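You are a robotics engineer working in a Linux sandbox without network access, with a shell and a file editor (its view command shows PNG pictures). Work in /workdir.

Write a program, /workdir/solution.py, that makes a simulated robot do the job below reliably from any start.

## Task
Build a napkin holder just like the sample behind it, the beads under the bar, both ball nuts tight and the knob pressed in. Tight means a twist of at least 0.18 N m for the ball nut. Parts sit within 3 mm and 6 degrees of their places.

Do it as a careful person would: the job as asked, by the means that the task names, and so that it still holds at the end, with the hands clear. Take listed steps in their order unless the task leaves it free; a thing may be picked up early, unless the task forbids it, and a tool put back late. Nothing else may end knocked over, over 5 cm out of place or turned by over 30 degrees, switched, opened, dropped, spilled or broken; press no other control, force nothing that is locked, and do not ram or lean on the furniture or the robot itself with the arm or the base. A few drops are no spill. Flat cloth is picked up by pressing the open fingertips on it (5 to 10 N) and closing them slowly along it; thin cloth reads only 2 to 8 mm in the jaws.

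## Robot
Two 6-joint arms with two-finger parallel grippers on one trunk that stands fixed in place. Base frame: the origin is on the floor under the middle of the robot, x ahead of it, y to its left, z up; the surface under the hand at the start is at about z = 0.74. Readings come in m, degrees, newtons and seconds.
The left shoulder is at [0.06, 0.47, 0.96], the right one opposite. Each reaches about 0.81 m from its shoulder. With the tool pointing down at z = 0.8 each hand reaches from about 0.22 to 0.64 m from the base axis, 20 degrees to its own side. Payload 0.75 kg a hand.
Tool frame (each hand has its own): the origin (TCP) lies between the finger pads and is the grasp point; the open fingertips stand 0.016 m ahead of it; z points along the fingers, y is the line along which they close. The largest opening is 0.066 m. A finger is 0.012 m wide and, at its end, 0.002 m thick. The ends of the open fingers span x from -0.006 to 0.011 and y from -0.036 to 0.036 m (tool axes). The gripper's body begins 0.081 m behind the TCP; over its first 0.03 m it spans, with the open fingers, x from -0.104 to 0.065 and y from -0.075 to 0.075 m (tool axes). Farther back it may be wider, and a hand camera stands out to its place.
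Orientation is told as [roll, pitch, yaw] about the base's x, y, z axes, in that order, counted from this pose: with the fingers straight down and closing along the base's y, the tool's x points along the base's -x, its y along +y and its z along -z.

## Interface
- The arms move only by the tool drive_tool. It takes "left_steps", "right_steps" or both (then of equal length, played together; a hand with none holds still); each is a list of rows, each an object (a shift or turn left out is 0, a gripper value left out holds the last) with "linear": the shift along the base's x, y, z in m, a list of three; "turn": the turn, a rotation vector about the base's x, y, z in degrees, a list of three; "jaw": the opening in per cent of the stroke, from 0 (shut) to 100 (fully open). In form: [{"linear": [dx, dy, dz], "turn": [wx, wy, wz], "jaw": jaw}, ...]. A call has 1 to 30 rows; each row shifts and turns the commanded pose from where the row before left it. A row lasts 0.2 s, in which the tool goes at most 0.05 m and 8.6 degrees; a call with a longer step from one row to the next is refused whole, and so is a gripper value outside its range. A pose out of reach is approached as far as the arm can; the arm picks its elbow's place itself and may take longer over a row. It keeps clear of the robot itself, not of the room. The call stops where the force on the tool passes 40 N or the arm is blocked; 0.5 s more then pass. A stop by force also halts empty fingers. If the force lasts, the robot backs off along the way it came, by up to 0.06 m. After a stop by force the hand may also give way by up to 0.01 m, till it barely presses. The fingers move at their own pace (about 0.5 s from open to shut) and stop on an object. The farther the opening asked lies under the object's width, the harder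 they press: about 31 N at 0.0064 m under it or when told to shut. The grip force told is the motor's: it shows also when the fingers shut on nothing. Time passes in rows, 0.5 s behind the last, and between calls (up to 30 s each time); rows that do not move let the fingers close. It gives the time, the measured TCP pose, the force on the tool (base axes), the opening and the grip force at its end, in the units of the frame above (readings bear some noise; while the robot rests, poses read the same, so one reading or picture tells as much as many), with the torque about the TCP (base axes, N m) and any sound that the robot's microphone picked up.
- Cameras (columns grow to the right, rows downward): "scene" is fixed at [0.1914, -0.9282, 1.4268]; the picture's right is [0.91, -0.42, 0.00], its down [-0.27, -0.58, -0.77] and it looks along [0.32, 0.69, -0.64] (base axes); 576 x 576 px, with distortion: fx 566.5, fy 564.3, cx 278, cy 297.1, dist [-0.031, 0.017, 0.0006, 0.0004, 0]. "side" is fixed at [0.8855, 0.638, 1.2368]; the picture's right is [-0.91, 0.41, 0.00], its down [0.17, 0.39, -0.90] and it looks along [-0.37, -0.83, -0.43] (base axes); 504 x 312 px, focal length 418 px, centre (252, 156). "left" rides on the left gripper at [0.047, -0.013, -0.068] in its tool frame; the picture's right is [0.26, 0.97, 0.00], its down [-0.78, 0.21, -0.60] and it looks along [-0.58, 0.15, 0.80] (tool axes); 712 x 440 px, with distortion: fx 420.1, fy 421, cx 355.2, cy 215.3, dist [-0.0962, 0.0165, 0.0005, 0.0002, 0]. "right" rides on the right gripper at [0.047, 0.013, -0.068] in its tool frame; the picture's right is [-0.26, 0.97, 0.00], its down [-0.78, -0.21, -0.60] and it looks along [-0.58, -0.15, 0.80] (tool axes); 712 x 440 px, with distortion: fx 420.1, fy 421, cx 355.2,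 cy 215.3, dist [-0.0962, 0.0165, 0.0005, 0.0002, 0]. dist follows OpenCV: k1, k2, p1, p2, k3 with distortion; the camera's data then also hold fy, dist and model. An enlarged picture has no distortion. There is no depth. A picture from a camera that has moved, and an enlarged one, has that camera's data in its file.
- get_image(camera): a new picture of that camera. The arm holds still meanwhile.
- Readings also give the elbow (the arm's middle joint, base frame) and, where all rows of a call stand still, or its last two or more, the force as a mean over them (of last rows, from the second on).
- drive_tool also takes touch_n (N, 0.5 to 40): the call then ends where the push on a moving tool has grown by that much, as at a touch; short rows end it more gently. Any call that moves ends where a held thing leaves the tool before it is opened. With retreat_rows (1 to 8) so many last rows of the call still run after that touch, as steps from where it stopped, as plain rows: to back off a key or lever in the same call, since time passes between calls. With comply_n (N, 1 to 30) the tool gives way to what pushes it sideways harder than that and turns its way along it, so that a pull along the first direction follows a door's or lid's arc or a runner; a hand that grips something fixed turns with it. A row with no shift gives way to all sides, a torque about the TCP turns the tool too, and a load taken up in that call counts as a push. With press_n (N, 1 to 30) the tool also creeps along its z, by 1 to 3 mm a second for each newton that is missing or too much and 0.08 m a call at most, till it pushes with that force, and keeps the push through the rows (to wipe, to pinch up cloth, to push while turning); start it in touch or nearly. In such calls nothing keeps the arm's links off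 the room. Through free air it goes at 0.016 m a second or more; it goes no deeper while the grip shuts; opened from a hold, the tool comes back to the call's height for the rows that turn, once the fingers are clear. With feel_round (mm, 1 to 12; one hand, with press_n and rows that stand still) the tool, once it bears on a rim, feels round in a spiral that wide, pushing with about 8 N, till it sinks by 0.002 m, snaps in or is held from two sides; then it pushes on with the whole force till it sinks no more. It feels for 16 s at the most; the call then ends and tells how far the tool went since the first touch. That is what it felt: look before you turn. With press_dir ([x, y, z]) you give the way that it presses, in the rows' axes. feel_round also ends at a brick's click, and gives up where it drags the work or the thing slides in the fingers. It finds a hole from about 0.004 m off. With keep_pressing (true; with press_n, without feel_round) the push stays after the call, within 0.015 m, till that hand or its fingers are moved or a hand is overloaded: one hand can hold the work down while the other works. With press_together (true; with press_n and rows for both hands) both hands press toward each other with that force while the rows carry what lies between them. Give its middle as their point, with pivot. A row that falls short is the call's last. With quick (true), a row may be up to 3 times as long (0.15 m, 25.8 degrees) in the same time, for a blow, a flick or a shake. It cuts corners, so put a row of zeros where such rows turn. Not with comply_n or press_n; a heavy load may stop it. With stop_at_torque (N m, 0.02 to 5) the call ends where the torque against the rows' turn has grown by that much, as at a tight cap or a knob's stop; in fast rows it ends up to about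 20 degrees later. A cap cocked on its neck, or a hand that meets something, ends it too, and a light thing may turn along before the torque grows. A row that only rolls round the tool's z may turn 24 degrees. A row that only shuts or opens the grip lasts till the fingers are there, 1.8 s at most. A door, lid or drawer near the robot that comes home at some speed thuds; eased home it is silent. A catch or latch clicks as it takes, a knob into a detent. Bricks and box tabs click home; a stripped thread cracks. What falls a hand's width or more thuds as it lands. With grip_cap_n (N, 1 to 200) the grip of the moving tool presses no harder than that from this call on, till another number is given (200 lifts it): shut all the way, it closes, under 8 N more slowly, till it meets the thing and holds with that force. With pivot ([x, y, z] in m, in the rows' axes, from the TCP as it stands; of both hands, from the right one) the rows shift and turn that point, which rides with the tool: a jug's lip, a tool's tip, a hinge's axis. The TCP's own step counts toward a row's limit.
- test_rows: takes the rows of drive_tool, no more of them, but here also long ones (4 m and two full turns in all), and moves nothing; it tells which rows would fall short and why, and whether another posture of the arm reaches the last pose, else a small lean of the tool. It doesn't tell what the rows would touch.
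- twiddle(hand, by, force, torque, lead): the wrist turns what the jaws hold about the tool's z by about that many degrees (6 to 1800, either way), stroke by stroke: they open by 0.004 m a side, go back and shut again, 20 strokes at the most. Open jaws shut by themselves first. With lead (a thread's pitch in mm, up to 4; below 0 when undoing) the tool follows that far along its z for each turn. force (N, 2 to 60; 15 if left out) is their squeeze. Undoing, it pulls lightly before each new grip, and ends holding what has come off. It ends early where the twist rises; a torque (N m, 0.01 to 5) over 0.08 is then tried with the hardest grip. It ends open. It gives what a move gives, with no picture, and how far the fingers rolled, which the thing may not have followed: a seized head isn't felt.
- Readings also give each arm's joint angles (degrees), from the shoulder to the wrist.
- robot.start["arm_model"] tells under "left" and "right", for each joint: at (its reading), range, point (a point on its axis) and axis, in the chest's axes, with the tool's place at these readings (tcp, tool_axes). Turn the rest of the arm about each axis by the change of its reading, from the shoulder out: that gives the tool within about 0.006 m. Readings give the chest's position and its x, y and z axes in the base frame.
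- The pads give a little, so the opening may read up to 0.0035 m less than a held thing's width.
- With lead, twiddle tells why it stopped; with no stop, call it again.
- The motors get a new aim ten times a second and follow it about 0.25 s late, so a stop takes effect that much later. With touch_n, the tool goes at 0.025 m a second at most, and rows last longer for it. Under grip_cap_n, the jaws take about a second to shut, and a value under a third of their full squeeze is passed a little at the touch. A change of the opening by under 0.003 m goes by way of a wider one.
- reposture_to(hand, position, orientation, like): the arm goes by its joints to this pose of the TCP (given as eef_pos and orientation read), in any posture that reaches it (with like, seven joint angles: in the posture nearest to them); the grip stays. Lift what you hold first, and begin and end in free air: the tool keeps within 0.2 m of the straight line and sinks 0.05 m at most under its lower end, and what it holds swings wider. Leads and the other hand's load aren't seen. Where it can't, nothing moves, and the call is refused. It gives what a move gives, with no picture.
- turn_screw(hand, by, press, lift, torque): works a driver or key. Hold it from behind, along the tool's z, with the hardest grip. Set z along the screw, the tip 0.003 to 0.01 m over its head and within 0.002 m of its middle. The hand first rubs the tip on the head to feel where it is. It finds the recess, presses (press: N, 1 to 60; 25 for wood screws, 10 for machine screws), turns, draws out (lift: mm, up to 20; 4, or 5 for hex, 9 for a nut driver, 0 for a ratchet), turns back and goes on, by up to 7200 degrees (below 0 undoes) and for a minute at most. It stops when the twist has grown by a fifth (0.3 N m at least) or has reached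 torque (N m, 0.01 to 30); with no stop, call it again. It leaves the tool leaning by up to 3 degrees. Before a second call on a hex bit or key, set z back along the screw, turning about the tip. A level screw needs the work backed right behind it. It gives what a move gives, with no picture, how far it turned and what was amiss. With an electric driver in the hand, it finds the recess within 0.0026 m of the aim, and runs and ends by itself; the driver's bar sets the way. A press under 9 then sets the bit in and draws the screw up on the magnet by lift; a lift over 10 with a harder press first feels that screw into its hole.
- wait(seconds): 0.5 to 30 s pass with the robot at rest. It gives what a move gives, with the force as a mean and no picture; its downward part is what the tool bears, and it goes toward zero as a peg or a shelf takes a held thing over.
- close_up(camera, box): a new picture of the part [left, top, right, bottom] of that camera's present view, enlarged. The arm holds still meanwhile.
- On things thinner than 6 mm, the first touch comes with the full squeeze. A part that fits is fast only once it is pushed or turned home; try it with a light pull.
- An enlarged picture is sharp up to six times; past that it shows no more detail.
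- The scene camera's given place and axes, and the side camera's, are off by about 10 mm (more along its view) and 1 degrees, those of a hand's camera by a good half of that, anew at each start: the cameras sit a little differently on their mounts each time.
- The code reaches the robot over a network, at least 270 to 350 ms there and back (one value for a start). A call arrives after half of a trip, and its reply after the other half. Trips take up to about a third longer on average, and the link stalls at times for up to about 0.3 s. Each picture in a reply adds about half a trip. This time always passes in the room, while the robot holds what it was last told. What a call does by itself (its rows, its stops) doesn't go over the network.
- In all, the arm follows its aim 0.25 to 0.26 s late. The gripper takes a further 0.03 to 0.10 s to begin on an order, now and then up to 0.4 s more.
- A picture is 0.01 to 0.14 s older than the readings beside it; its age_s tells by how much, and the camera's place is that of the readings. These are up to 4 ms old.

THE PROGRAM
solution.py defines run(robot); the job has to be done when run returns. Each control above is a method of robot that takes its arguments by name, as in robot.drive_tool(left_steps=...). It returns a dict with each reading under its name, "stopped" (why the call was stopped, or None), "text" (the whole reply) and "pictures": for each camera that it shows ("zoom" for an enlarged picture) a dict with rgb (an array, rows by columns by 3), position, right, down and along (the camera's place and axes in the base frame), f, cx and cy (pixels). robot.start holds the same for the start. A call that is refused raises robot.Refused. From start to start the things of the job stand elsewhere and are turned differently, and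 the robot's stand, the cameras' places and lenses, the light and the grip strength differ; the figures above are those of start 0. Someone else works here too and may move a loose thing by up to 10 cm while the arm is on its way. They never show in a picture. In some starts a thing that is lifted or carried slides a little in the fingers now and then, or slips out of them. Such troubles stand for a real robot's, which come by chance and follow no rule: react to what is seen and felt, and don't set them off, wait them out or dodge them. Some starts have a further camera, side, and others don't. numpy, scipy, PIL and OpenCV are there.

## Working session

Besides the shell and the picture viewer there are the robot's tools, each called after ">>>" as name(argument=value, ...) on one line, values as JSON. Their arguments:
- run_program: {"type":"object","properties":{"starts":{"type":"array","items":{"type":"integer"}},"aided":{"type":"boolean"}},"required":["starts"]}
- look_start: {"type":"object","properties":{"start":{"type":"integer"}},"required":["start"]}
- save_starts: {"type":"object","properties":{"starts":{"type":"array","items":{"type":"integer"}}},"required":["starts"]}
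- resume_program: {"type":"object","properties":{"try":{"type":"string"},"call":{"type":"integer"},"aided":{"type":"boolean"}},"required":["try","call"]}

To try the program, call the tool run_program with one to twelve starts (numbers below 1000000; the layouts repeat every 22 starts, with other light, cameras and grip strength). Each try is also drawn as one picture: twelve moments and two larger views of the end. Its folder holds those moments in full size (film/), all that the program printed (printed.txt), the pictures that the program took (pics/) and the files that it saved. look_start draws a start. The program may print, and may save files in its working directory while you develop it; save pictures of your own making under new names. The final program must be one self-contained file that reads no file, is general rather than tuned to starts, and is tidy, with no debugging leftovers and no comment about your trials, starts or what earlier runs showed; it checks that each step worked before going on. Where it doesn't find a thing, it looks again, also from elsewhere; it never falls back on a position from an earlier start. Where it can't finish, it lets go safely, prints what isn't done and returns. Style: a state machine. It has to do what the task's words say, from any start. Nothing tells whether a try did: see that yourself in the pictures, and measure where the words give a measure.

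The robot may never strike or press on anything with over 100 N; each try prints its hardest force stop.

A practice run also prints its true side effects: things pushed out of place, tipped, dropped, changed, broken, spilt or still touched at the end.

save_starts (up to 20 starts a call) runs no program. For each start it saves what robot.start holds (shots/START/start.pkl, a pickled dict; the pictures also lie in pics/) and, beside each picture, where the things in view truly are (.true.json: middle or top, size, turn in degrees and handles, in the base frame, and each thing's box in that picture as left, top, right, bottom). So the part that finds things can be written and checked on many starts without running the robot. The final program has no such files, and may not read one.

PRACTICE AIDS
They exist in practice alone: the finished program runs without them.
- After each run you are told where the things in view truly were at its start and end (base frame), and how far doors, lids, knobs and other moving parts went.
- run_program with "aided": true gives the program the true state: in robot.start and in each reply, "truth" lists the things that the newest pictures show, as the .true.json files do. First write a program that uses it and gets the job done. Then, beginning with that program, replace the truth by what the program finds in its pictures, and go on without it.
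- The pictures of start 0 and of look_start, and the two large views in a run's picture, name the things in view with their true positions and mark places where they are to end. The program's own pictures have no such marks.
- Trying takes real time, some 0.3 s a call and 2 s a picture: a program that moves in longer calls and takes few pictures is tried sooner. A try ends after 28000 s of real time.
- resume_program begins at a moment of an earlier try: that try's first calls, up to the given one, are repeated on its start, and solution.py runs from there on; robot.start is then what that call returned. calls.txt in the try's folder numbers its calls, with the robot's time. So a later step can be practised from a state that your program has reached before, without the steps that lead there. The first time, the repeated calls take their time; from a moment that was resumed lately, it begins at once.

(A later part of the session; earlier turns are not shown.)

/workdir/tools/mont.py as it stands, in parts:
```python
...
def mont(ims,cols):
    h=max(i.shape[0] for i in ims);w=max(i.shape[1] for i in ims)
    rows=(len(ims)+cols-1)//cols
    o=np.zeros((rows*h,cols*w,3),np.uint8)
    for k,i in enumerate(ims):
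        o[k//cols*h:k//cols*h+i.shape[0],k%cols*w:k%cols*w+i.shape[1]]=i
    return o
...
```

```bash
cd /workdir; ls runs/032_start8808/pics | grep png | tail -130 | tr '\n' ' '; echo; ls runs/032_start8808; cat tools/lib.py; cat src/f_kit.py
```

```text
168_right.png 172_right.png 184_right.png 188_left.png 190_left.png 203_left.png 205_left.png 213_left.png 217_left.png 226_left.png 239_left.png 242_left.png 253_left.png 264_right.png 271_right.png 273_right.png 279_right.png 294_right.png 297_right.png 299_right.png 309_right.png 320_right.png 333_right.png 335_right.png 343_right.png 346_left.png 355_left.png 357_left.png 367_left.png 370_left.png 372_left.png 380_left.png 382_left.png 385_left.png 397_right.png 405_right.png 407_right.png 410_right.png 420_right.png 423_left.png 434_left.png 436_left.png 445_right.png 456_right.png 458_right.png 472_right.png 475_left.png 484_left.png 486_left.png 489_left.png 501_left.png 503_left.png 512_left.png 514_left.png 517_left.png 526_right.png 535_right.png 537_right.png 553_right.png 556_left.png 565_left.png 568_left.png 571_left.png 581_left.png 584_left.png 591_left.png 593_left.png 607_left.png 610_left.png 620_left.png 622_left.png 633_left.png 637_left.png 647_left.png 649_left.png 660_left.png 663_right.png 665_right.png 667_right.png 674_right.png 676_right.png 698_right.png 701_right.png 711_right.png 713_right.png 716_right.png 733_right.png 736_right.png 739_right.png 748_right.png 750_right.png 762_right.png 765_left.png 777_left.png 785_left.png 794_left.png 796_left.png 806_left.png 809_right.png 811_right.png 819_right.png 821_right.png 832_right.png 838_right.png 843_right.png 850_right.png 856_right.png 866_right.png 871_right.png 877_right.png 882_right.png 888_right.png 893_right.png 900_right.png 905_right.png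 921_right.png 925_left.png 934_left.png 937_right.png 947_right.png 950_left.png 959_left.png 962_right.png 964_right.png 971_right.png 973_right.png 980_right.png 985_right.png 990_right.png 995_right.png 
calls.txt
film
film.png
pics
printed.txt
solution.py
import sys,time,os
sys.path.insert(0,'/workdir/tools')
from logs import *; from mont import mont
for _f in sorted(os.listdir('/workdir/src')):
    if _f[1]=='_' and _f.endswith('.py'): exec(compile(open('/workdir/src/'+_f).read(),_f,'exec'))
exec(open('/workdir/src/dev_log.py').read())
U6=np.array([1e3,1e3,1e3,1/DEG,1/DEG,1/DEG])
def draw(view,members,T,others=(),im=None,col=(0,255,0),sc=2,gamma=0.6):
    if im is None:
        im=cv2.resize(view.rgb[:,:,::-1],None,fx=sc,fy=sc,interpolation=cv2.INTER_CUBIC); im=np.ascontiguousarray((255*(im/255.)**gamma).astype(np.uint8))
    P,N,s,o=contour(view,members,T,others,3.0)
    if len(P):
        for p in view.project(apply(T,P)): cv2.circle(im,tuple(np.round(((p+.5)*sc-.5)*16).astype(int).tolist()),int(10*max(1,sc/2)),col,-1,cv2.LINE_AA,4)
    return im
def reading(r,h): return pose(r[h+'_eef_pos'],Rotation.from_euler('xyz',r[h+'_orientation'],degrees=True).as_matrix()@TOOL_DOWN)
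from scipy.spatial import cKDTree
def dense(view,members,T):
    eye=apply(inv(T),view.T[:3,3]); Ps=[];Ns=[]
    for sh,M in members:
        P,N,_=sh.outline(apply(inv(M),eye)); Ps.append(apply(M,P)); Ns.append(N@M[:3,:3].T)
    P=np.vstack(Ps); N=unit(((np.vstack(Ns)@T[:3,:3].T)@view.T[:3,:3])[:,:2])
    return view.project(apply(T,P)),N
def fit_params(make,G,keys,data,iters=4,reach=3,eps=5e-5,verbose=True):
    """data: list of [view,T,cov,others,extra]; make(G,extra)->members"""
    G=dict(G)
    for it in range(iters):
        A=np.eye(len(keys))/0.003**2; b=np.zeros(len(keys)); sup=[]
        cache={}
        for d in data:
            view,T,cov,others,ex=d
            key=repr(ex)
            if key not in cache: cache[key]=(make(G,ex),[make({**G,k:G[k]+eps},ex) for k in keys])
            mem,alts=cache[key]
            f=refine(view,mem,T,T,cov,others,(reach,3),3.0); d[1]=T=f.T; sup.append(f.support)
            P,N,S,_=contour(view,mem,T,others,3.0)
            if len(P)<6: continue
            px,J=pixel_rates(view,T,P,N); off,bel=edge_candidates(view,px,N,S,reach)
            like=bel*np.exp(-.5*(off/(reach*.5))**2); tot=like.sum(1); w=tot/(tot+.15); r=(like*off).sum(1)/(tot+1e-9)
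            Jg=[]
            for m in alts:
                q,n=dense(view,m,T)
                i=cKDTree(np.c_[q,n*6]).query(np.c_[px,N*6])[1]
                dd=((q[i]-px)*n[i]).sum(1); dd[np.abs(dd)>1.5]=0
                Jg.append(dd/eps)
            Jg=np.array(Jg).T
            Hpp=(J*w[:,None]).T@J+np.linalg.inv(cov); Hpg=(J*w[:,None]).T@Jg
            A+=(Jg*w[:,None]).T@Jg-Hpg.T@np.linalg.solve(Hpp,Hpg)
            b+=Jg.T@(w*r)-Hpg.T@np.linalg.solve(Hpp,J.T@(w*r))
        x=np.linalg.solve(A,b)
        for k,v in zip(keys,x): G[k]+=v
        if verbose and it in(0,iters-1): print('sup %.3f'%np.mean(sup),' '.join('%s=%.2f'%(k,G[k]*1e3) for k in keys))
    return G
def darkmask(v):
    return cv2.dilate((cv2.morphologyEx(((v.smooth.max(2)<45)&(np.ptp(v.smooth,axis=2)<9)).astype(np.uint8),cv2.MORPH_OPEN,np.ones((15,15)))),np.ones((7,7)))>0
def topview(v,z,x0,x1,y0,y1,res):
    xs=np.arange(x1,x0,-res); ys=np.arange(y1,y0,-res)
    X,Y=np.meshgrid(xs,ys,indexing='ij')
    px=v.project(np.c_[X.ravel(),Y.ravel(),np.full(X.size,z)]).reshape(*X.shape,2).astype(np.float32)
    return cv2.remap(v.rgb[:,:,::-1].copy(),px[...,0],px[...,1],cv2.INTER_CUBIC)
def rawview(f):
    import json
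    j=json.load(open(f+'.json')); j['rgb']=cv2.imread(f+'.png')[:,:,::-1]; return View(j)


# ---------------------------------------------------------------- kinds of parts

TEAL = (-2.5, -3.0, -0.6), (1.5, -0.22, 0.4)        # bounds on the hues of View.hues
BRASS = (-1.8, 0.05, 0.52), (1.5, 0.8, 3.0), (0.5, -0.05, 0.28), (2.0, 0.25, 3.0)
PALE = (-0.7, 0.08, 0.1), (1.2, 0.42, 0.58)
DARK = (-3.0, 0.06, -0.1), (-0.2, 0.55, 0.4)
WALNUT = (-1.5, 0.1, -0.1), (0.05, 0.5, 0.3)
GREY_GREEN = (-0.4, -0.25, -0.15), (1.0, 0.1, 0.24)
BOARD_HUES = vec(-0.03, 0.05)                       # of the rack and the tray, to a camera with no colour cast

TIP = mm(3.1, 0, 16)                                # the middle of the fingertips' ends, in the tool's axes
ON_SIDE = rot_x(math.pi / 2)
HALF_TURNS = [np.eye(3), rot_z(math.pi), rot_x(math.pi), rot_y(math.pi)]


def turns(step, over=360):
    return [rot_z(a * DEG) for a in range(0, over, step)]


class Grasp:
    """A way to pinch a part: the tool's pose T in the part's axes, the width there, and the gap left beside it when open.

    With a fitting grasp the part can be put in its place. A skewed one turns into its plain one as the fingers shut."""

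    def __init__(self, T, width, cost=0.0, fitting=True, gap=4 * MM, plain=None):
        self.T, self.width, self.cost, self.fitting, self.gap, self.plain = T, width, cost, fitting, gap, plain or self


def pinch(width, floor, tilt, along=0, cost=0.0, fitting=True, frame=np.eye(3), skews=()):
    """Grasps that close along the frame's y, tilted along its x, with the fingers' lowest corner at the height floor."""
    t = tilt * DEG
    T = pose(mm(along + 3.5 * math.sin(t), 0, floor + 5 * abs(math.sin(t))), tool_axes(0, t)) @ pose(-TIP)
    plain = Grasp(pose(R=frame) @ T, width * MM, cost + ((tilt - 6) / 35) ** 2, fitting)
    grasps, middle = [plain], pose(mm(along, 0, floor + 4))
    for yaw, lean in skews:
        skewed = shifted(middle @ pose(R=rot_z(yaw * DEG) @ rot_x(lean * DEG)) @ inv(middle) @ T, mm(0, 0, 0.1 * abs(lean)))
        grasps.append(Grasp(pose(R=frame) @ skewed, plain.width, abs(yaw) / 10 + abs(lean) / 5, fitting,
                            (4 + 0.1 * abs(yaw) + 0.08 * abs(lean)) * MM, plain))
    return grasps


class Kind:
    """What is known of a sort of part: its looks, the turns that leave it the same, how it can lie and be held."""

    def __init__(self, name, shape, tint, alike, rests, grasps, stands=True):
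        self.name, self.shape, self.tint, self.grasps, self.stands = name, shape, tint, sum(grasps, []), stands
        self.alike = np.array([pose(R=R) for R in alike])
        self.rests = [pose(mm(0, 0, height), R) for R, height in rests]
        corners = np.vstack(shape.solids)
        self.low, self.high = corners.min(0), corners.max(0)
        self.length, self.depth = float((self.high - self.low).max()), -self.low[2]
        self.round = len(alike) > 4
        steps = [np.linspace(a, b, math.ceil((b - a) / 0.014) + 1) for a, b in zip(self.low, self.high)]
        self.bulk = np.array(list(itertools.product(*steps)))

    def resting(self, rests):
        """These rests, turned about the vertical in steps so fine that one of them matches."""
        step = 3 if self.length > 0.1 else 6 if self.length > 0.05 else 15
        poses = []
        for rest in rests:
            over = step if self.round and abs(rest[2, 2]) > 0.99 else 360 if len(self.alike) == 24 else 180
            poses += [pose(R=R) @ rest for R in turns(step, over)]
        return poses


def ring_kind(name, tint, shape, radius, half_height, floor):
    grasps = [pinch(2 * radius, floor + raised, tilt, cost=0.5 * raised)
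              for tilt in (-45, -30, -15, 0, 8, 16, 24, 32, 45, 60) for raised in (0, 1.5)]
    grasps += [pinch(2 * radius, floor + raised, tilt, fitting=False) for tilt in (-90, -75, 75, 90) for raised in (0, 2)]
    grasps += [pinch(2 * half_height, -2, tilt, along, 1.0, False, ON_SIDE) for tilt in (0, 20) for along in (-3, 0, 3)]
    return Kind(name, shape, tint, [R @ F for R in turns(15) for F in HALF_TURNS[::2]],
                [(np.eye(3), half_height), (ON_SIDE, radius)], grasps)


def strip_kind(name, tint, shape, half_width, places):
    skews = sorted({(yaw * k, lean * j) for yaw, lean in ((12, 0), (24, 0), (0, 8), (0, 15), (15, 8), (24, 15))
                    for k in (-1, 1) for j in (-1, 1)})
    grasps = [pinch(2 * half_width, -4.5, tilt, along, (along / 25) ** 2 * 0.5, abs(along) <= 22, skews=skews * (tilt > 10))
              for tilt in (-15, 0, 10, 20, 30, 38) for along in places]
    grasps += [pinch(2 * half_width, -1.5, tilt, along, 1.5 + (along / 25) ** 2 * 0.5, abs(along) <= 22)
               for tilt in (0, 15) for along in places]
    grasps += [pinch(12, 2, tilt, along, (along / 25) ** 2 * 0.5, False, ON_SIDE) for tilt in (0, 15, 30) for along in places]
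    return Kind(name, shape, tint, HALF_TURNS, [(np.eye(3), 6), (ON_SIDE, half_width)], grasps)


def spindle_kind(name, tint):
    grasps = [pinch(13, floor, tilt, cost=cost + 1.5 * (tilt < -9)) for floor, cost in ((-3, 0.0), (7, 0.3), (22.5, 1.2))
              for tilt in (-55, -40, -8, 0, 6, 12, 18, 28, 40, 55)]
    return Kind(name, spindle_shape(), tint, [R @ F for R in turns(15) for F in HALF_TURNS[::2]], [(ON_SIDE, 6.5)],
                grasps, stands=False)


BEAD = ring_kind("bead", TEAL, bead_shape(), 9.4, 6, -4.5)
COLLAR = ring_kind("collar", BRASS, collar_shape(), 8, 4, -2.8)
BAR = strip_kind("bar", TEAL, bar_shape(), 12, (-84, -55, -22, 0, 22, 55, 84))
RAIL = strip_kind("rail", PALE, rail_shape(), 11, (-68, -45, -18, 0, 18, 45, 68))
DARK_SPINDLE = spindle_kind("dark spindle", DARK)
PALE_SPINDLE = spindle_kind("pale spindle", PALE)
PLATE = Kind("name plate", plate_shape(), PALE, HALF_TURNS[:2], [(np.eye(3), 14), (ON_SIDE, 3)],
             [pinch(6, 2, tilt, along, (along / 20) ** 2 * 0.5,
                    skews=[(0, lean) for lean in (-26, -21, -16, -11, -6, 6, 11, 16, 21, 26)])
              for tilt in (-15, 0, 10, 20, 30, 40, 50) for along in (-28, -14, 0, 14, 28)])
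NUT = Kind("ball nut", nut_shape(), DARK, turns(15), [(np.eye(3), 12.5)],
           [pinch(25, -7, 0, along=-3.1)] + [pinch(25, -7, tilt, fitting=False) for tilt in (-15, 12, 24, 35)])
KNOB = Kind("knob", knob_shape(), BRASS, turns(15), [(np.eye(3), 0), (rot_x(100 * DEG), 7.5), (rot_x(math.pi), 23)],
            [pinch(22, 12, tilt, cost=1.5 * (tilt < 0)) for tilt in (-50, -35, -15, 0, 8, 16, 24, 35, 50)], stands=False)
SPINDLES = (DARK_SPINDLE, PALE_SPINDLE)


# ---------------------------------------------------------------- the holder


class Seat:
    """A place for a part in a fixture. Going down, the part first meets something at the first of the heights entries."""

    def __init__(self, kind, local, entries, push):
        self.kind, self.local, self.entries, self.push = kind, local, mm(*entries), push
        self.fixture, self.part, self.failures = None, None, 0
        self.snug = self.fast = False       # whether the part has been felt to meet its stop, and felt or heard to be fast
        self.done = False                   # whether it has been seen to be in place

    @property
    def T(self):
        return self.fixture.T @ self.local


def holder_seats(spindle_kinds):
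    """The holder's seats in the order of work; the spindles' kinds are listed hole by hole."""
    def on_rods(kind, height, entries, push, R=None):
        return [Seat(kind, pose((x, 0, height * MM), R), entries, push) for x in (-ROD_X, ROD_X)]
    holes = [(x, y, 30 * MM) for x in (-ROD_X, ROD_X) for y in HOLES_Y]
    return [on_rods(BEAD, 6, [91.5], 0),
            [Seat(BAR, pose(mm(0, 0, 18)), [79.5], 0)],
            [Seat(kind, pose(hole), [10.5], 14) for kind, hole in zip(spindle_kinds, holes)],
            [Seat(PLATE, pose((0, SLOT_Y, 17.8 * MM)), [8], 20)],
            on_rods(RAIL, 66, [31.5, 15.5, 10.5], 30, rot_z(math.pi / 2)),
            on_rods(COLLAR, 76, [19.5], 0),
            on_rods(NUT, 92.5, [11.5], 0),
            [Seat(KNOB, pose(mm(0, 0, 24)), [8], 30)]]


def rack_seats():
    sockets = [Seat(PALE_SPINDLE, pose(mm(x, y, 30)), [10.5], 0) for x in (-30, 40) for y in (-84, -28, 28, 84)]
    return sockets + [Seat(PLATE, pose(mm(110, 0, 17.8), rot_z(math.pi / 2)), [8], 0)]


SLOT = slot_shape()
BASE_MEMBERS = [(base_shape(), SAME), (SLOT, pose((0, SLOT_Y, 0)))]
TRAY_MEMBERS = [(block_shape(150, 120, 16), SAME)]
RACK_MEMBERS = TRAY_MEMBERS + [(SLOT, pose(mm(110, 0, 0), rot_z(math.pi / 2)))] + [
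    (peg_shape(), pose(mm(-105, y, 0))) for y in (-84, -28, 28, 84)]
ON_PLINTH = pose(mm(0, 0, 20), rot_z(-35 * DEG))
SAMPLE_MEMBERS = [(block_shape(123, 128, 40), SAME)] + [(shape, ON_PLINTH @ M) for shape, M in BASE_MEMBERS + [
    (seat.kind.shape, seat.local) for group in holder_seats(SPINDLES * 4) for seat in group]]
```

```bash
cd /workdir/tools; ls ../runs/032_start8808/pics | grep png | awk -F_ '$1>=995' | sort -n | tr '\n' ' '; echo; cat mont.py | head -30; sed -n '1,3p' ../runs/032_start8808/calls.txt | cut -c1-250; awk '$1+0>=1000' ../runs/032_start8808/calls.txt | wc -l; cat t_st.py
```

```text
995_right.png 1000_right.png 1009_right.png 1014_right.png 1019_right.png 1026_right.png 1031_right.png 1041_right.png 1056_right.png 1059_right.png 1061_scene.png 1062_zoom.png 1063_zoom.png 1064_zoom.png 1065_zoom.png 1066_zoom.png 1067_zoom.png 1068_zoom.png 1069_zoom.png 1070_zoom.png 1072_right.png 1074_scene.png 1075_zoom.png 1076_zoom.png 1077_zoom.png 1078_zoom.png 1079_zoom.png 1080_zoom.png 1081_zoom.png 1082_zoom.png 1083_zoom.png 1085_right.png 1087_right.png 1089_scene.png 1090_zoom.png 1091_zoom.png 1092_zoom.png 1093_zoom.png 1094_zoom.png 1095_zoom.png 1096_zoom.png 1097_zoom.png 1098_zoom.png 1100_right.png 1102_right.png 1104_scene.png 1105_zoom.png 1106_zoom.png 1107_zoom.png 1108_zoom.png 1109_zoom.png 1110_zoom.png 1111_zoom.png 1112_zoom.png 1113_zoom.png 1115_right.png 1117_right.png 1119_scene.png 1120_zoom.png 1121_zoom.png 1122_zoom.png 1123_zoom.png 1124_zoom.png 1125_zoom.png 1126_zoom.png 1127_zoom.png 1128_zoom.png 1130_right.png 1132_right.png 1134_scene.png 1135_zoom.png 1136_zoom.png 1137_zoom.png 1138_zoom.png 1139_zoom.png 1140_zoom.png 1141_zoom.png 1142_zoom.png 1143_zoom.png 1145_right.png 1147_right.png 1149_scene.png 1150_zoom.png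 1151_zoom.png 1152_zoom.png 1153_zoom.png 1154_zoom.png 1155_zoom.png 1156_zoom.png 1157_zoom.png 1158_zoom.png 1160_right.png 1162_right.png 1164_scene.png 1165_zoom.png 1166_zoom.png 1167_zoom.png 1168_zoom.png 1169_zoom.png 1170_zoom.png 1171_zoom.png 1172_zoom.png 1173_zoom.png 1175_right.png 1177_right.png 
import pickle,sys,numpy as np,cv2
def mont(ims,cols):
    h=max(i.shape[0] for i in ims);w=max(i.shape[1] for i in ims)
    rows=(len(ims)+cols-1)//cols
    o=np.zeros((rows*h,cols*w,3),np.uint8)
    for k,i in enumerate(ims):
        o[k//cols*h:k//cols*h+i.shape[0],k%cols*w:k%cols*w+i.shape[1]]=i
    return o
if __name__=='__main__':
    for g in range(4):
        ims=[]
        for s in range(g*6,g*6+6):
            p=pickle.load(open(f'shots/{s}/start.pkl','rb'))
            im=p['pictures']['scene']['rgb'][:,:,::-1].copy()
            cv2.putText(im,str(s)+(' side' if 'side' in p['pictures'] else ''),(5,25),0,0.8,(0,255,255),2)
            ims.append(im)
        cv2.imwrite(f'view/scene{g}.png',mont(ims,3))
1 3.9 s drive_tool
2 8.7 s drive_tool
3 9.1 s get_image
112
# helpers: job from a snapshot, scene views and hand views of a run
from lib import *
import glob,pickle,types
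from lib import _LOG
class Replay0:
    class Refused(Exception): pass
    def __init__(s,run):
        s.L=load(run); s.start=dict(s.L[0][2]); s.start['pictures']={c:dec(p) for c,p in s.start['pictures'].items()}
def job_at(run,call,state='choose'):
    rb=Replay0(run); job=Job(rb); _LOG.pop('seats',None)
    f=sorted(glob.glob('/workdir/runs/%s/snap_%04d_%s.pkl'%(run,call,state)))[0]
    load_state(job,f); return job
def scene_at(job,call):
    n=0; scene=[]
    for name,kw,r in job.robot.L:
        if name in('note','refused','start'): continue
        n+=1
        if n>call: break
        if r.get('pictures') and kw['camera']=='scene':
            if name=='get_image': scene=[]
            v=View(dec(list(r['pictures'].values())[0])); v.T=job.eyes.scene_camera(job.belief['scene'])@inv(job.eyes.told_scene)@v.T; scene.append(v)
    return scene
def hand_at(job,call):
    n=0; cur=None
    for name,kw,r in job.robot.L:
        if name=='note' and kw=='view' and n==call:
            cur.T=r[1]; cur.blind=cur.covered(finger_solids(r[3]),r[2]); return cur
        if name in('note','refused','start'): continue
        n+=1
        if n==call: cur=View(dec(list(r['pictures'].values())[0]))
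def tintmap(f,tint,k=3):
    im=f.rgb[:,:,::-1].copy(); m=im//2; m[f.tinted(tint)]=(0,0,255); m[f.blind]=0
    return cv2.resize(np.hstack([im,m]),None,fx=k,fy=k,interpolation=cv2.INTER_NEAREST)
```

```bash
cd /workdir/tools; python3 -c "
from mont import *
d='../runs/032_start8808/pics/'
ims=[cv2.imread(d+n+'_right.png') for n in '1059 1072 1085 1087 1100 1102'.split()]
ims=[(255*(i/255.)**0.7).astype(np.uint8) for i in ims]
cv2.imwrite('../view/a.png',mont(ims,2))
"; ls ../runs/032_start8814/pics | grep png | awk -F_ '$1>=860' | sort -n | tr '\n' ' '; echo; ls ../runs/032_start11002/pics | grep png | awk -F_ '$1>=600' | sort -n | tr '\n' ' '
```

```text
870_right.png 872_right.png 880_right.png 883_left.png 891_left.png 894_left.png 896_left.png 911_left.png 913_scene.png 914_zoom.png 915_zoom.png 916_zoom.png 917_zoom.png 918_zoom.png 919_zoom.png 920_zoom.png 921_zoom.png 922_zoom.png 923_zoom.png 924_zoom.png 925_zoom.png 926_zoom.png 927_zoom.png 928_zoom.png 930_left.png 932_left.png 943_left.png 946_left.png 957_left.png 960_left.png 968_left.png 970_scene.png 971_zoom.png 972_zoom.png 973_zoom.png 974_zoom.png 975_zoom.png 976_zoom.png 977_zoom.png 978_zoom.png 979_zoom.png 980_zoom.png 981_zoom.png 982_zoom.png 983_zoom.png 984_zoom.png 985_zoom.png 987_left.png 
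600_right.png 605_right.png 626_right.png 629_right.png 637_right.png 639_right.png 646_right.png 663_right.png 667_left.png 670_scene.png 671_zoom.png 672_zoom.png 673_zoom.png 674_zoom.png 675_zoom.png 676_zoom.png 677_zoom.png 678_zoom.png 679_zoom.png 680_zoom.png 681_zoom.png 682_zoom.png 683_zoom.png 685_left.png 687_left.png 696_left.png 698_left.png 706_left.png 709_right.png 711_right.png 721_right.png 723_right.png 731_right.png 733_right.png 745_right.png 747_right.png 756_right.png 758_right.png 767_right.png 769_right.png 777_right.png 779_right.png 788_right.png 790_right.png 800_right.png 803_right.png 811_right.png 813_right.png 822_right.png 
```

View /workdir/view/a.png

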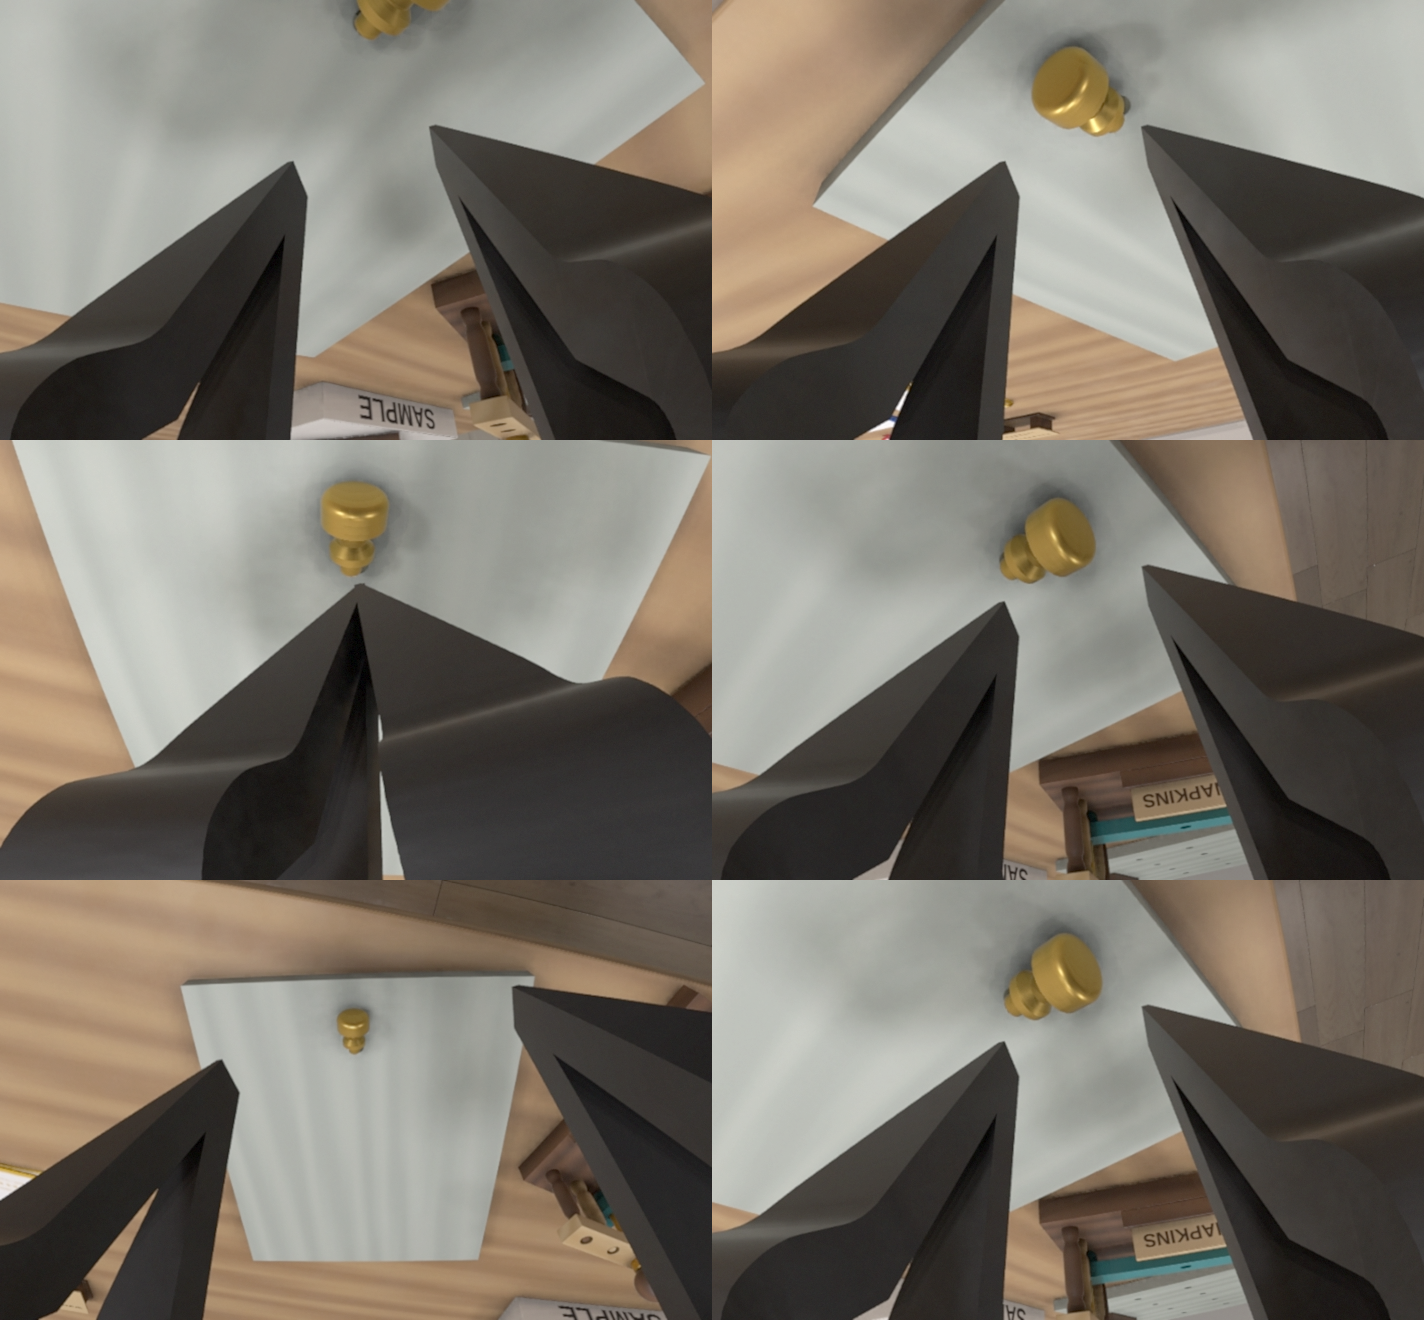

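```bash
cd /workdir; grep -n "def knob_shape" -A14 src/c_shapes.py; grep -n "def lay" -B1 -A42 src/g_world.py; sed -n 1,75p src/g_world.py
```

```text
100:def knob_shape():
101-    crown = [(7.9 + 3 * math.cos(a), 20 + 3 * math.sin(a)) for a in np.linspace(0, 1.4, 36)]
102-    shape = Shape().round(mm((2.8, -8), (3.8, -7), (3.8, 0))).round(mm((8, 0), (8, 3), (5, 6), (5, 10), (10.9, 13), *crown))
103-    outward = vec(1, 0, 0)
104-    shape.rim(0, 8 * MM, -UP, outward).rim(3 * MM, 8 * MM, outward, vec(1, 0, 1)).rim(13 * MM, 10.9 * MM, vec(1, 0, -2), outward)
105-    shape.rim(-7 * MM, 3.8 * MM, vec(1, 0, -1), outward).ball(mm(0, 0, 20), 10.9 * MM, 19 * MM, 21.6 * MM)
106-    return shape.post(10.9 * MM, 13 * MM, 21.5 * MM).post(8 * MM, 0, 3 * MM).post(4.5 * MM, -8 * MM, 13 * MM)
107-
108-
109-def finger_edges(width):
110-    """The outline of the two fingers that their own camera sees, in the tool's axes."""
111-    shape = Shape()
112-    for k in (-1, 1):
113-        def at(x, y, z):
114-            return vec(x * MM, k * (width / 2 + y * MM), z * MM)
113-
114:    def lay(self, kind, T):
115-        """The pose in which a part comes to rest if lowered from T; a long one may lean on an edge."""
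116-        rest, up = nearest_rest(kind, T)
117-        level = pose(T[:3, 3], turn_between(T[:3, :3] @ up, UP) @ T[:3, :3])
118-        if kind.length < 0.08:
119-            ring = np.array([T[:3, 3] + 5 * MM * heading(a) for a in range(7)])
120-            return shifted(level, UP * (np.median(self.top(ring)) + rest[2, 3] - T[2, 3]))
121-        steps = [np.linspace(a + 0.0005, b - 0.0005, math.ceil((b - a) / 0.003)) for a, b in zip(kind.low, kind.high)]
122-        steps[np.abs(up).argmax()] = [0.0]
123-        sole, laid = np.array(list(itertools.product(*steps))) - up * rest[2, 3], level
124-        for _ in range(2):
125-            points = apply(laid, sole)
126-            plane = linprog((0, 0, 1), -np.c_[points[:, :2] - points[:, :2].mean(0), np.ones(len(points))], -self.top(points),
127-                            bounds=[(-1, 1), (-1, 1), (0, 2)]).x
128-            normal = unit(vec(-plane[0], -plane[1], 1))
129-            laid = pose((T[0, 3], T[1, 3], plane[2] + rest[2, 3] * normal[2]), turn_between(UP, normal) @ level[:3, :3])
130-        return laid
131-
132-
133-class World:
134-    """The fixtures, the parts and their seats."""
135-
136-    def __init__(self, belief):
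137-        self.base = Fixture("base", belief, BASE_MEMBERS, BASE_Z, WALNUT, vec(0.4 * MM, 0.4 * MM, 0.2 * DEG))
138-        still = vec(0.1 * MM, 0.1 * MM, 0.03 * DEG)
139-        self.rack = Fixture("rack", belief, RACK_MEMBERS, TRAY_Z, GREY_GREEN, still)
140-        self.tray = Fixture("tray", belief, TRAY_MEMBERS, TRAY_Z, GREY_GREEN, still)
141-        self.sample = Fixture("sample", belief, SAMPLE_MEMBERS, PLINTH_Z, TEAL, still)
142-        self.fixtures = [self.base, self.rack, self.tray, self.sample]
143-        self.stores = rack_seats()
144-        for seat in self.stores:
145-            seat.fixture = self.rack
146-        self.stages, self.parts, self.outline = [], [], None
147-
148:    def lay_out(self, spindle_kinds):
149-        self.stages = holder_seats(spindle_kinds)
150-        for seat in self.seats:
151-            seat.fixture = self.base
152-        self.parts = [Part(seat.kind) for seat in self.seats]
153-        self.outline = ConvexHull(np.vstack([fixture.corners for fixture in self.fixtures])[:, :2]).equations
154-
155-    @property
156-    def seats(self):
157-        return [seat for stage in self.stages for seat in stage]
158-
159-    @property
160-    def stage(self):
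161-        """The seats that are to be filled next."""
162-        return next(filter(None, ([seat for seat in stage if not seat.done] for stage in self.stages)), [])
163-
164-    @property
165-    def missing(self):
166-        """The parts whose places are not known, and which are needed next or have not been searched for."""
167-        return [part for part in self.parts if part.local is None
168-                and (not part.sought or any(seat.kind is part.kind for seat in self.stage))]
169-
170-    def dressed(self, fixture):
171-        """The shapes of a fixture with the parts that sit in it; the rack's are all taken to be there until parts are known."""
172-        seats = [seat for seat in self.stores + self.seats if seat.fixture is fixture and (seat.part or not self.parts)]
173-        return fixture.members + [(seat.kind.shape, seat.local) for seat in seats]
174-
175-    def things(self, *without):
176-        """All that stands on the table at a known place."""
177-        known = [fixture for fixture in self.fixtures if fixture.found]
178-        known += [part for part in self.parts if part.local is not None and not part.arm]
179-        return [thing for thing in known if thing not in without]
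180-
181-    def screens(self, view, T, size, *without):
182-        """The shapes that may hide, from the view, some of what is within size of T."""
183-        eye = view.T[:3, 3]
184-        sight, distance = unit(T[:3, 3] - eye), norm(T[:3, 3] - eye)
185-        found = []
186-        for thing in self.things(*without) + [part for part in self.parts if part.arm and part not in without]:
187-            for shape, M in thing.members:
188-                M = thing.T @ M
189-                offset = M[:3, 3] - eye
190-                if norm(np.cross(offset, sight)) < shape.radius() + size * min(1.0, (offset @ sight + shape.radius()) / distance):


# ---------------------------------------------------------------- what stands on the table

AREA = vec(0.12, -0.86, TABLE_Z), vec(1.12, 0.62, TRAY_Z)


class Fixture:
    """A thing that stands flat on the table; its place is part of the belief. Its origin is the middle of its top."""

    def __init__(self, name, belief, members, level, tint, loose):
        self.name, self.belief, self.members, self.level, self.tint, self.loose = name, belief, members, level, tint, loose

    @property
    def found(self):
        return self.name in self.belief.slots

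    @property
    def T(self):
        return level_pose(self.belief[self.name], self.level)

    @property
    def corners(self):
        return apply(self.T, self.members[0][0].solids[0][[1, 3, 7, 5]])


class Part:
    """A part that lies loose, sits in a seat, or is held; unseen, it has no pose."""

    def __init__(self, kind):
        self.kind, self.members = kind, [(kind.shape, SAME)]
        self.local, self.seat, self.arm = None, None, None
        self.grasp, self.failed = None, []      # how it is held, and the arms and grasps with which something went wrong
        self.last_seen, self.sought = None, False
        self.shoves, self.stuck = 0, False      # the efforts made to get at it, and whether no way to move it was found

    def lose(self):
        self.last_seen, self.sought = self.T[:3, 3], False
        self.move(None)

    def move(self, T, seat=None, arm=None):
        if self.seat:
            self.seat.part, self.seat.done = None, False
            self.seat.fast &= seat is self.seat
        if self.arm:
            self.arm.held = None
        self.seat, self.arm = seat, arm
        self.local = inv(seat.fixture.T) @ T if seat else inv(arm.T) @ T if arm else T
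        if seat:
            seat.part = self
        if arm:
            arm.held, self.stuck = self, False

    @property
    def T(self):
        return self.seat.fixture.T @ self.local if self.seat else self.arm.T @ self.local if self.arm else self.local

    @property
    def done(self):
        return bool(self.seat and self.seat.done)


def nearest_rest(kind, T):
    """The way of lying that is nearest to the pose, and the direction in the part that would then point up."""
    options = [(rest, up) for rest in kind.rests for up in kind.alike[:, :3, :3] @ rest[2, :3]]
    return max(options, key=lambda option: option[1] @ T[2, :3])


class Relief:
    """The height of things over the table, in mm on a grid of 1 mm."""

    def __init__(self, things, ground=None):
        size = np.round((AREA[1] - AREA[0])[:2] / MM).astype(int)
        self.heights = {0: ground.heights[0].copy() if ground else np.zeros(size, np.uint8)}
        for thing in things:
```

```bash
cd /workdir/tools; python3 -c "
from mont import *
d='../runs/032_start8814/pics/'
ims=[cv2.imread(d+n+'_left.png') for n in '883 891 894 896 911 930 932 943 946 957 960 968'.split()]
ims=[cv2.resize((255*(i/255.)**0.7).astype(np.uint8),None,fx=0.8,fy=0.8,interpolation=cv2.INTER_AREA) for i in ims]
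cv2.imwrite('../view/b.png',mont(ims,3))
d='../runs/032_start11002/pics/'
ims=[cv2.imread(d+n+'_left.png') for n in '667 685 687 696 698 706'.split()]
ims=[cv2.resize((255*(i/255.)**0.7).astype(np.uint8),None,fx=0.8,fy=0.8,interpolation=cv2.INTER_AREA) for i in ims]
cv2.imwrite('../view/c.png',mont(ims,3))
"; cat ../runs/032_start8814/printed.txt; ls ../runs/032_start8814/pics | grep scene.png | sort -n | tr '\n' ' '; ls ../runs/032_start11002/pics | grep png | awk -F_ '$1<600' | sort -n | tr '\n' ' ' | cut -c1-1500
```

```text
a collar is not where it was
a collar is not where it was
a collar is not where it was
a collar is not where it was
a collar is not where it was
Not done: collar, ball nut, ball nut, knob
000_scene.png 004_scene.png 029_scene.png 031_scene.png 099_scene.png 700_scene.png 731_scene.png 913_scene.png 970_scene.png 000_left.png 000_right.png 000_scene.png 000_side.png 004_scene.png 007_right.png 009_right.png 012_right.png 014_right.png 019_left.png 021_left.png 024_left.png 026_left.png 029_scene.png 030_zoom.png 031_scene.png 032_zoom.png 033_zoom.png 034_zoom.png 035_zoom.png 036_zoom.png 037_zoom.png 038_zoom.png 039_zoom.png 040_zoom.png 041_zoom.png 043_zoom.png 044_zoom.png 045_zoom.png 048_left.png 052_right.png 056_right.png 060_left.png 063_left.png 065_left.png 069_left.png 071_left.png 074_left.png 078_right.png 081_right.png 083_right.png 087_left.png 089_left.png 092_left.png 096_right.png 099_right.png 101_right.png 104_right.png 106_right.png 115_right.png 117_right.png 128_right.png 131_left.png 139_left.png 141_left.png 147_left.png 162_left.png 166_left.png 168_left.png 174_left.png 187_right.png 199_right.png 201_right.png 207_right.png 212_right.png 221_scene.png 222_zoom.png 223_zoom.png 224_zoom.png 225_zoom.png 226_zoom.png 227_zoom.png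 228_zoom.png 229_zoom.png 230_zoom.png 231_zoom.png 232_zoom.png 233_zoom.png 234_zoom.png 236_right.png 238_right.png 249_right.png 251_right.png 265_right.png 269_right.png 279_right.png 281_right.png 293_right.png 296_right.png 310_right.png 312_right.png 327_right.png 330_left.png 340_left.png 342_left.png 352_right.png 360_right.png 362_right.png 376_right.png 379_right.png 388_right.png 390_right.png 405_right.png 409_left.png 418_left.png 420_left.png 433_left.png 436_left.png 446_left.png 448_left.png 458_left.png 472_left
```

View /workdir/view/b.png

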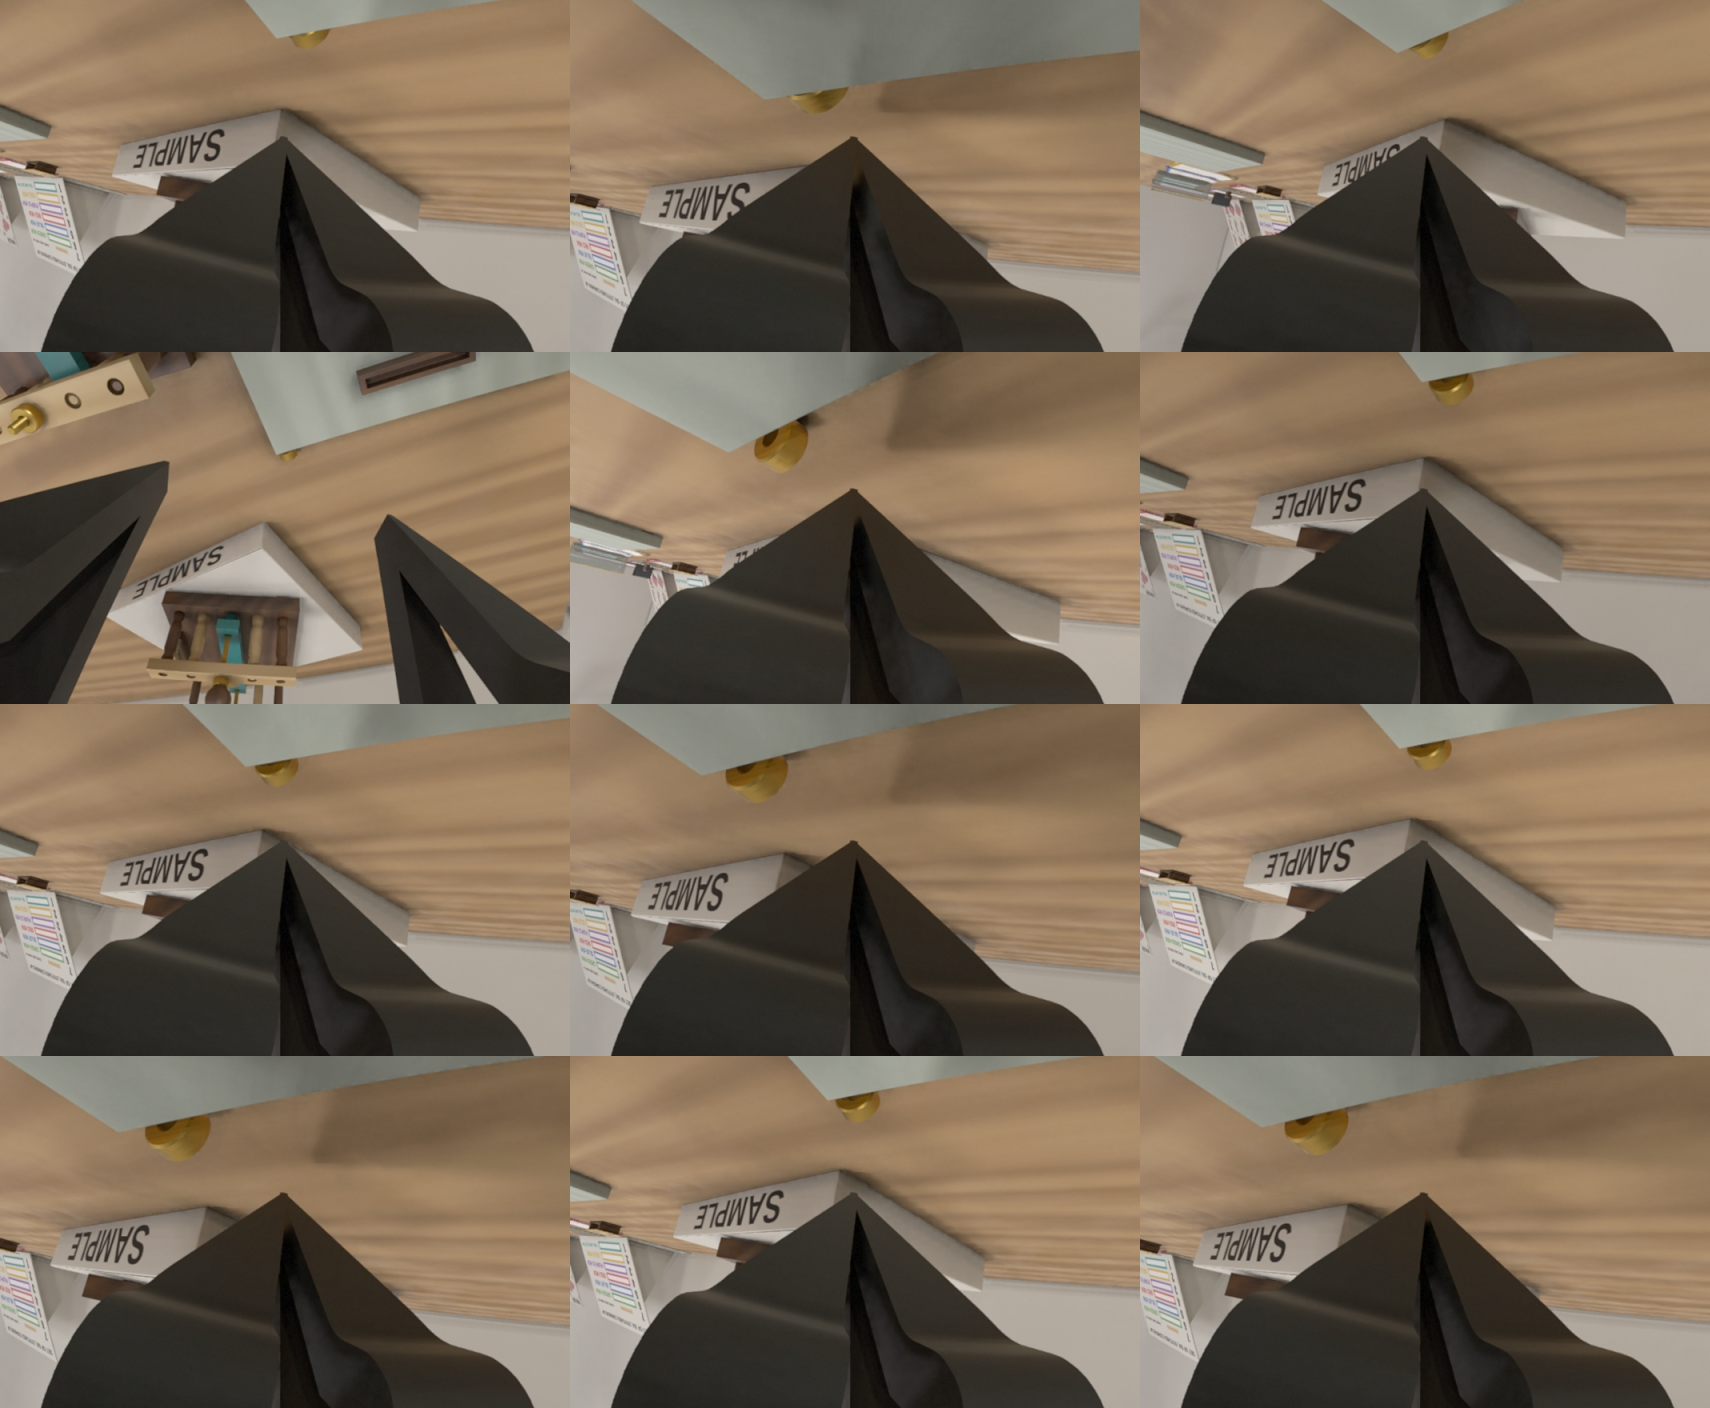

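View /workdir/view/c.png

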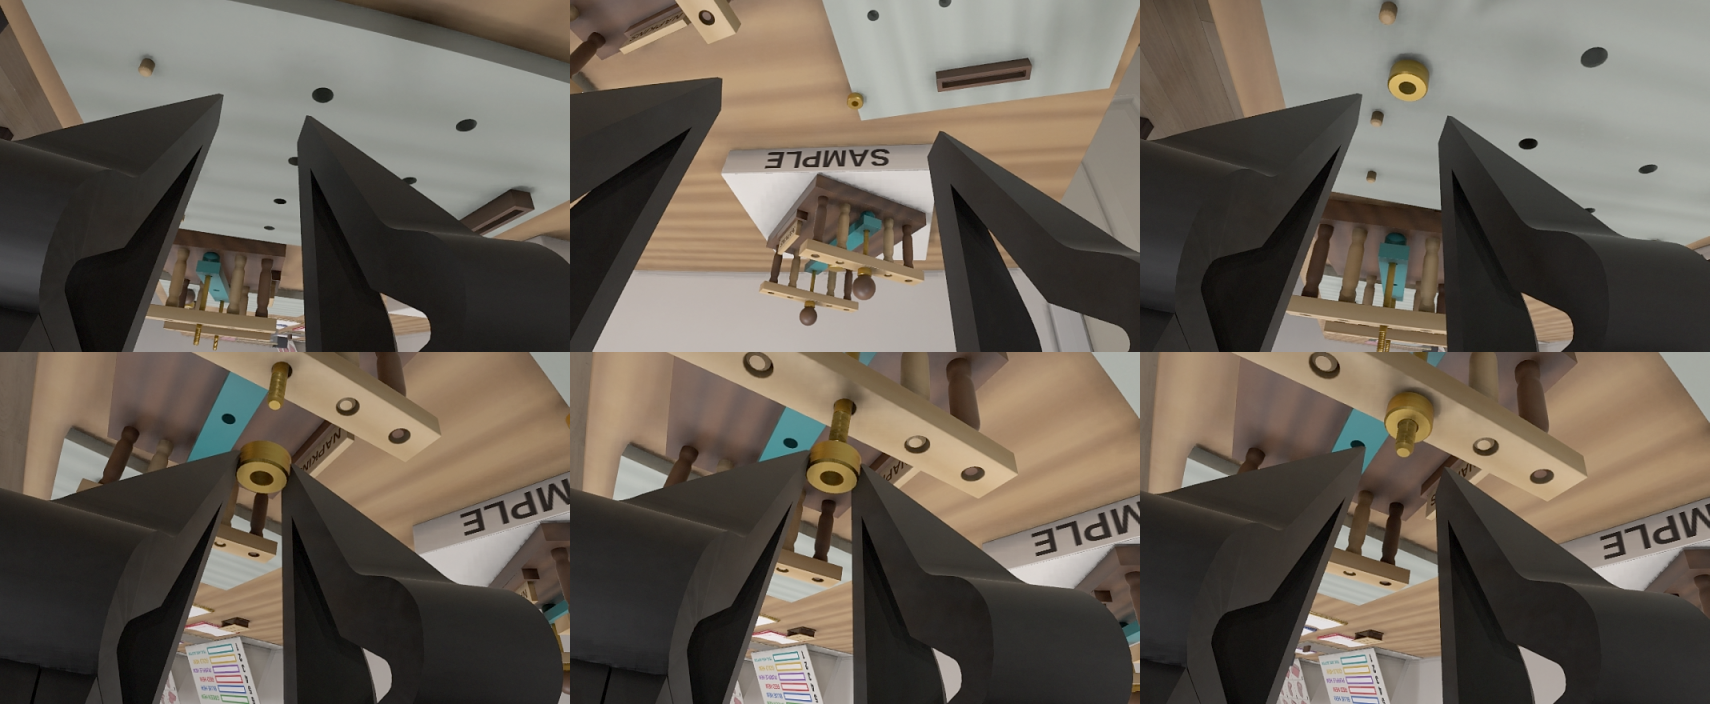

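```bash
cd /workdir/tools; python3 -c "
from mont import *
d='../runs/032_start11002/pics/'
import glob
ims=[]
for n in '048 052 056 060 063 065 069 071 074 078 081 083 087 089 092 096'.split():
    i=cv2.imread(glob.glob(d+n+'_*.png')[0]); i=cv2.resize((255*(i/255.)**0.7).astype(np.uint8),None,fx=0.6,fy=0.6,interpolation=cv2.INTER_AREA); cv2.putText(i,n,(5,250),0,0.8,(0,255,255),2); ims.append(i)
cv2.imwrite('../view/c.png',mont(ims,4))
"; sed -n 40,110p ../runs/032_start11002/calls.txt | tr '\n' ';' | cut -c1-2500; cat ../runs/032_start11002/pics/048_left.json
```

```text
40 92.2 s drive_tool;41 97.0 s drive_tool;42 97.4 s get_image;43 103.4 s drive_tool;44 103.8 s get_image;45 109.4 s drive_tool;46 114.5 s drive_tool;47 114.8 s get_image;48 123.2 s drive_tool;49 123.8 s get_image;50 129.7 s drive_tool;51 130.0 s get_image;52 137.5 s drive_tool;53 137.8 s get_image;54 143.7 s drive_tool;55 144.0 s get_image;56 149.8 s drive_tool;57 150.2 s get_image;58 158.1 s drive_tool;59 163.0 s drive_tool;60 163.4 s get_image;61 168.5 s drive_tool;62 168.9 s get_image;63 174.2 s drive_tool;64 174.6 s get_image;65 182.6 s drive_tool;66 186.7 s drive_tool;67 187.1 s get_image;68 192.2 s drive_tool;69 192.5 s get_image;70 198.4 s drive_tool;71 198.8 s get_image;72 206.0 s drive_tool;73 210.5 s drive_tool;74 210.8 s get_image;75 217.3 s drive_tool;76 217.7 s get_image;77 224.8 s drive_tool;78 225.2 s get_image;79 230.3 s drive_tool;80 230.7 s get_image;81 235.8 s drive_tool;82 236.2 s get_image;83 238.8 s drive_tool;84 241.3 s drive_tool;85 243.2 s drive_tool;86 244.4 s drive_tool;87 247.3 s drive_tool;88 248.6 s drive_tool;89 251.1 s drive_tool;90 251.4 s get_image;91 255.4 s drive_tool;92 255.8 s get_image;93 258.9 s drive_tool;94 261.3 s drive_tool;95 263.2 s drive_tool;96 264.5 s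 drive_tool;97 267.9 s drive_tool;98 269.0 s drive_tool;99 270.7 s drive_tool;100 272.8 s drive_tool;101 273.1 s get_image;102 279.7 s drive_tool;103 284.6 s drive_tool;104 285.0 s get_image;105 287.5 s drive_tool;106 290.0 s drive_tool;107 291.9 s drive_tool;108 293.3 s drive_tool;109 295.2 s drive_tool;110 299.0 s drive_tool;
{"position": [0.3718, 0.1435, 1.0275], "right": [0.3942, 0.9165, 0.0691], "down": [0.7452, -0.3628, 0.5596], "along": [0.5378, -0.1691, -0.8259], "f": 420.1, "cx": 355.2, "cy": 215.3, "fy": 421.0, "dist": [-0.0962, 0.0165, 0.0005, 0.0002, 0], "model": "radial", "age_s": 0.035}
```

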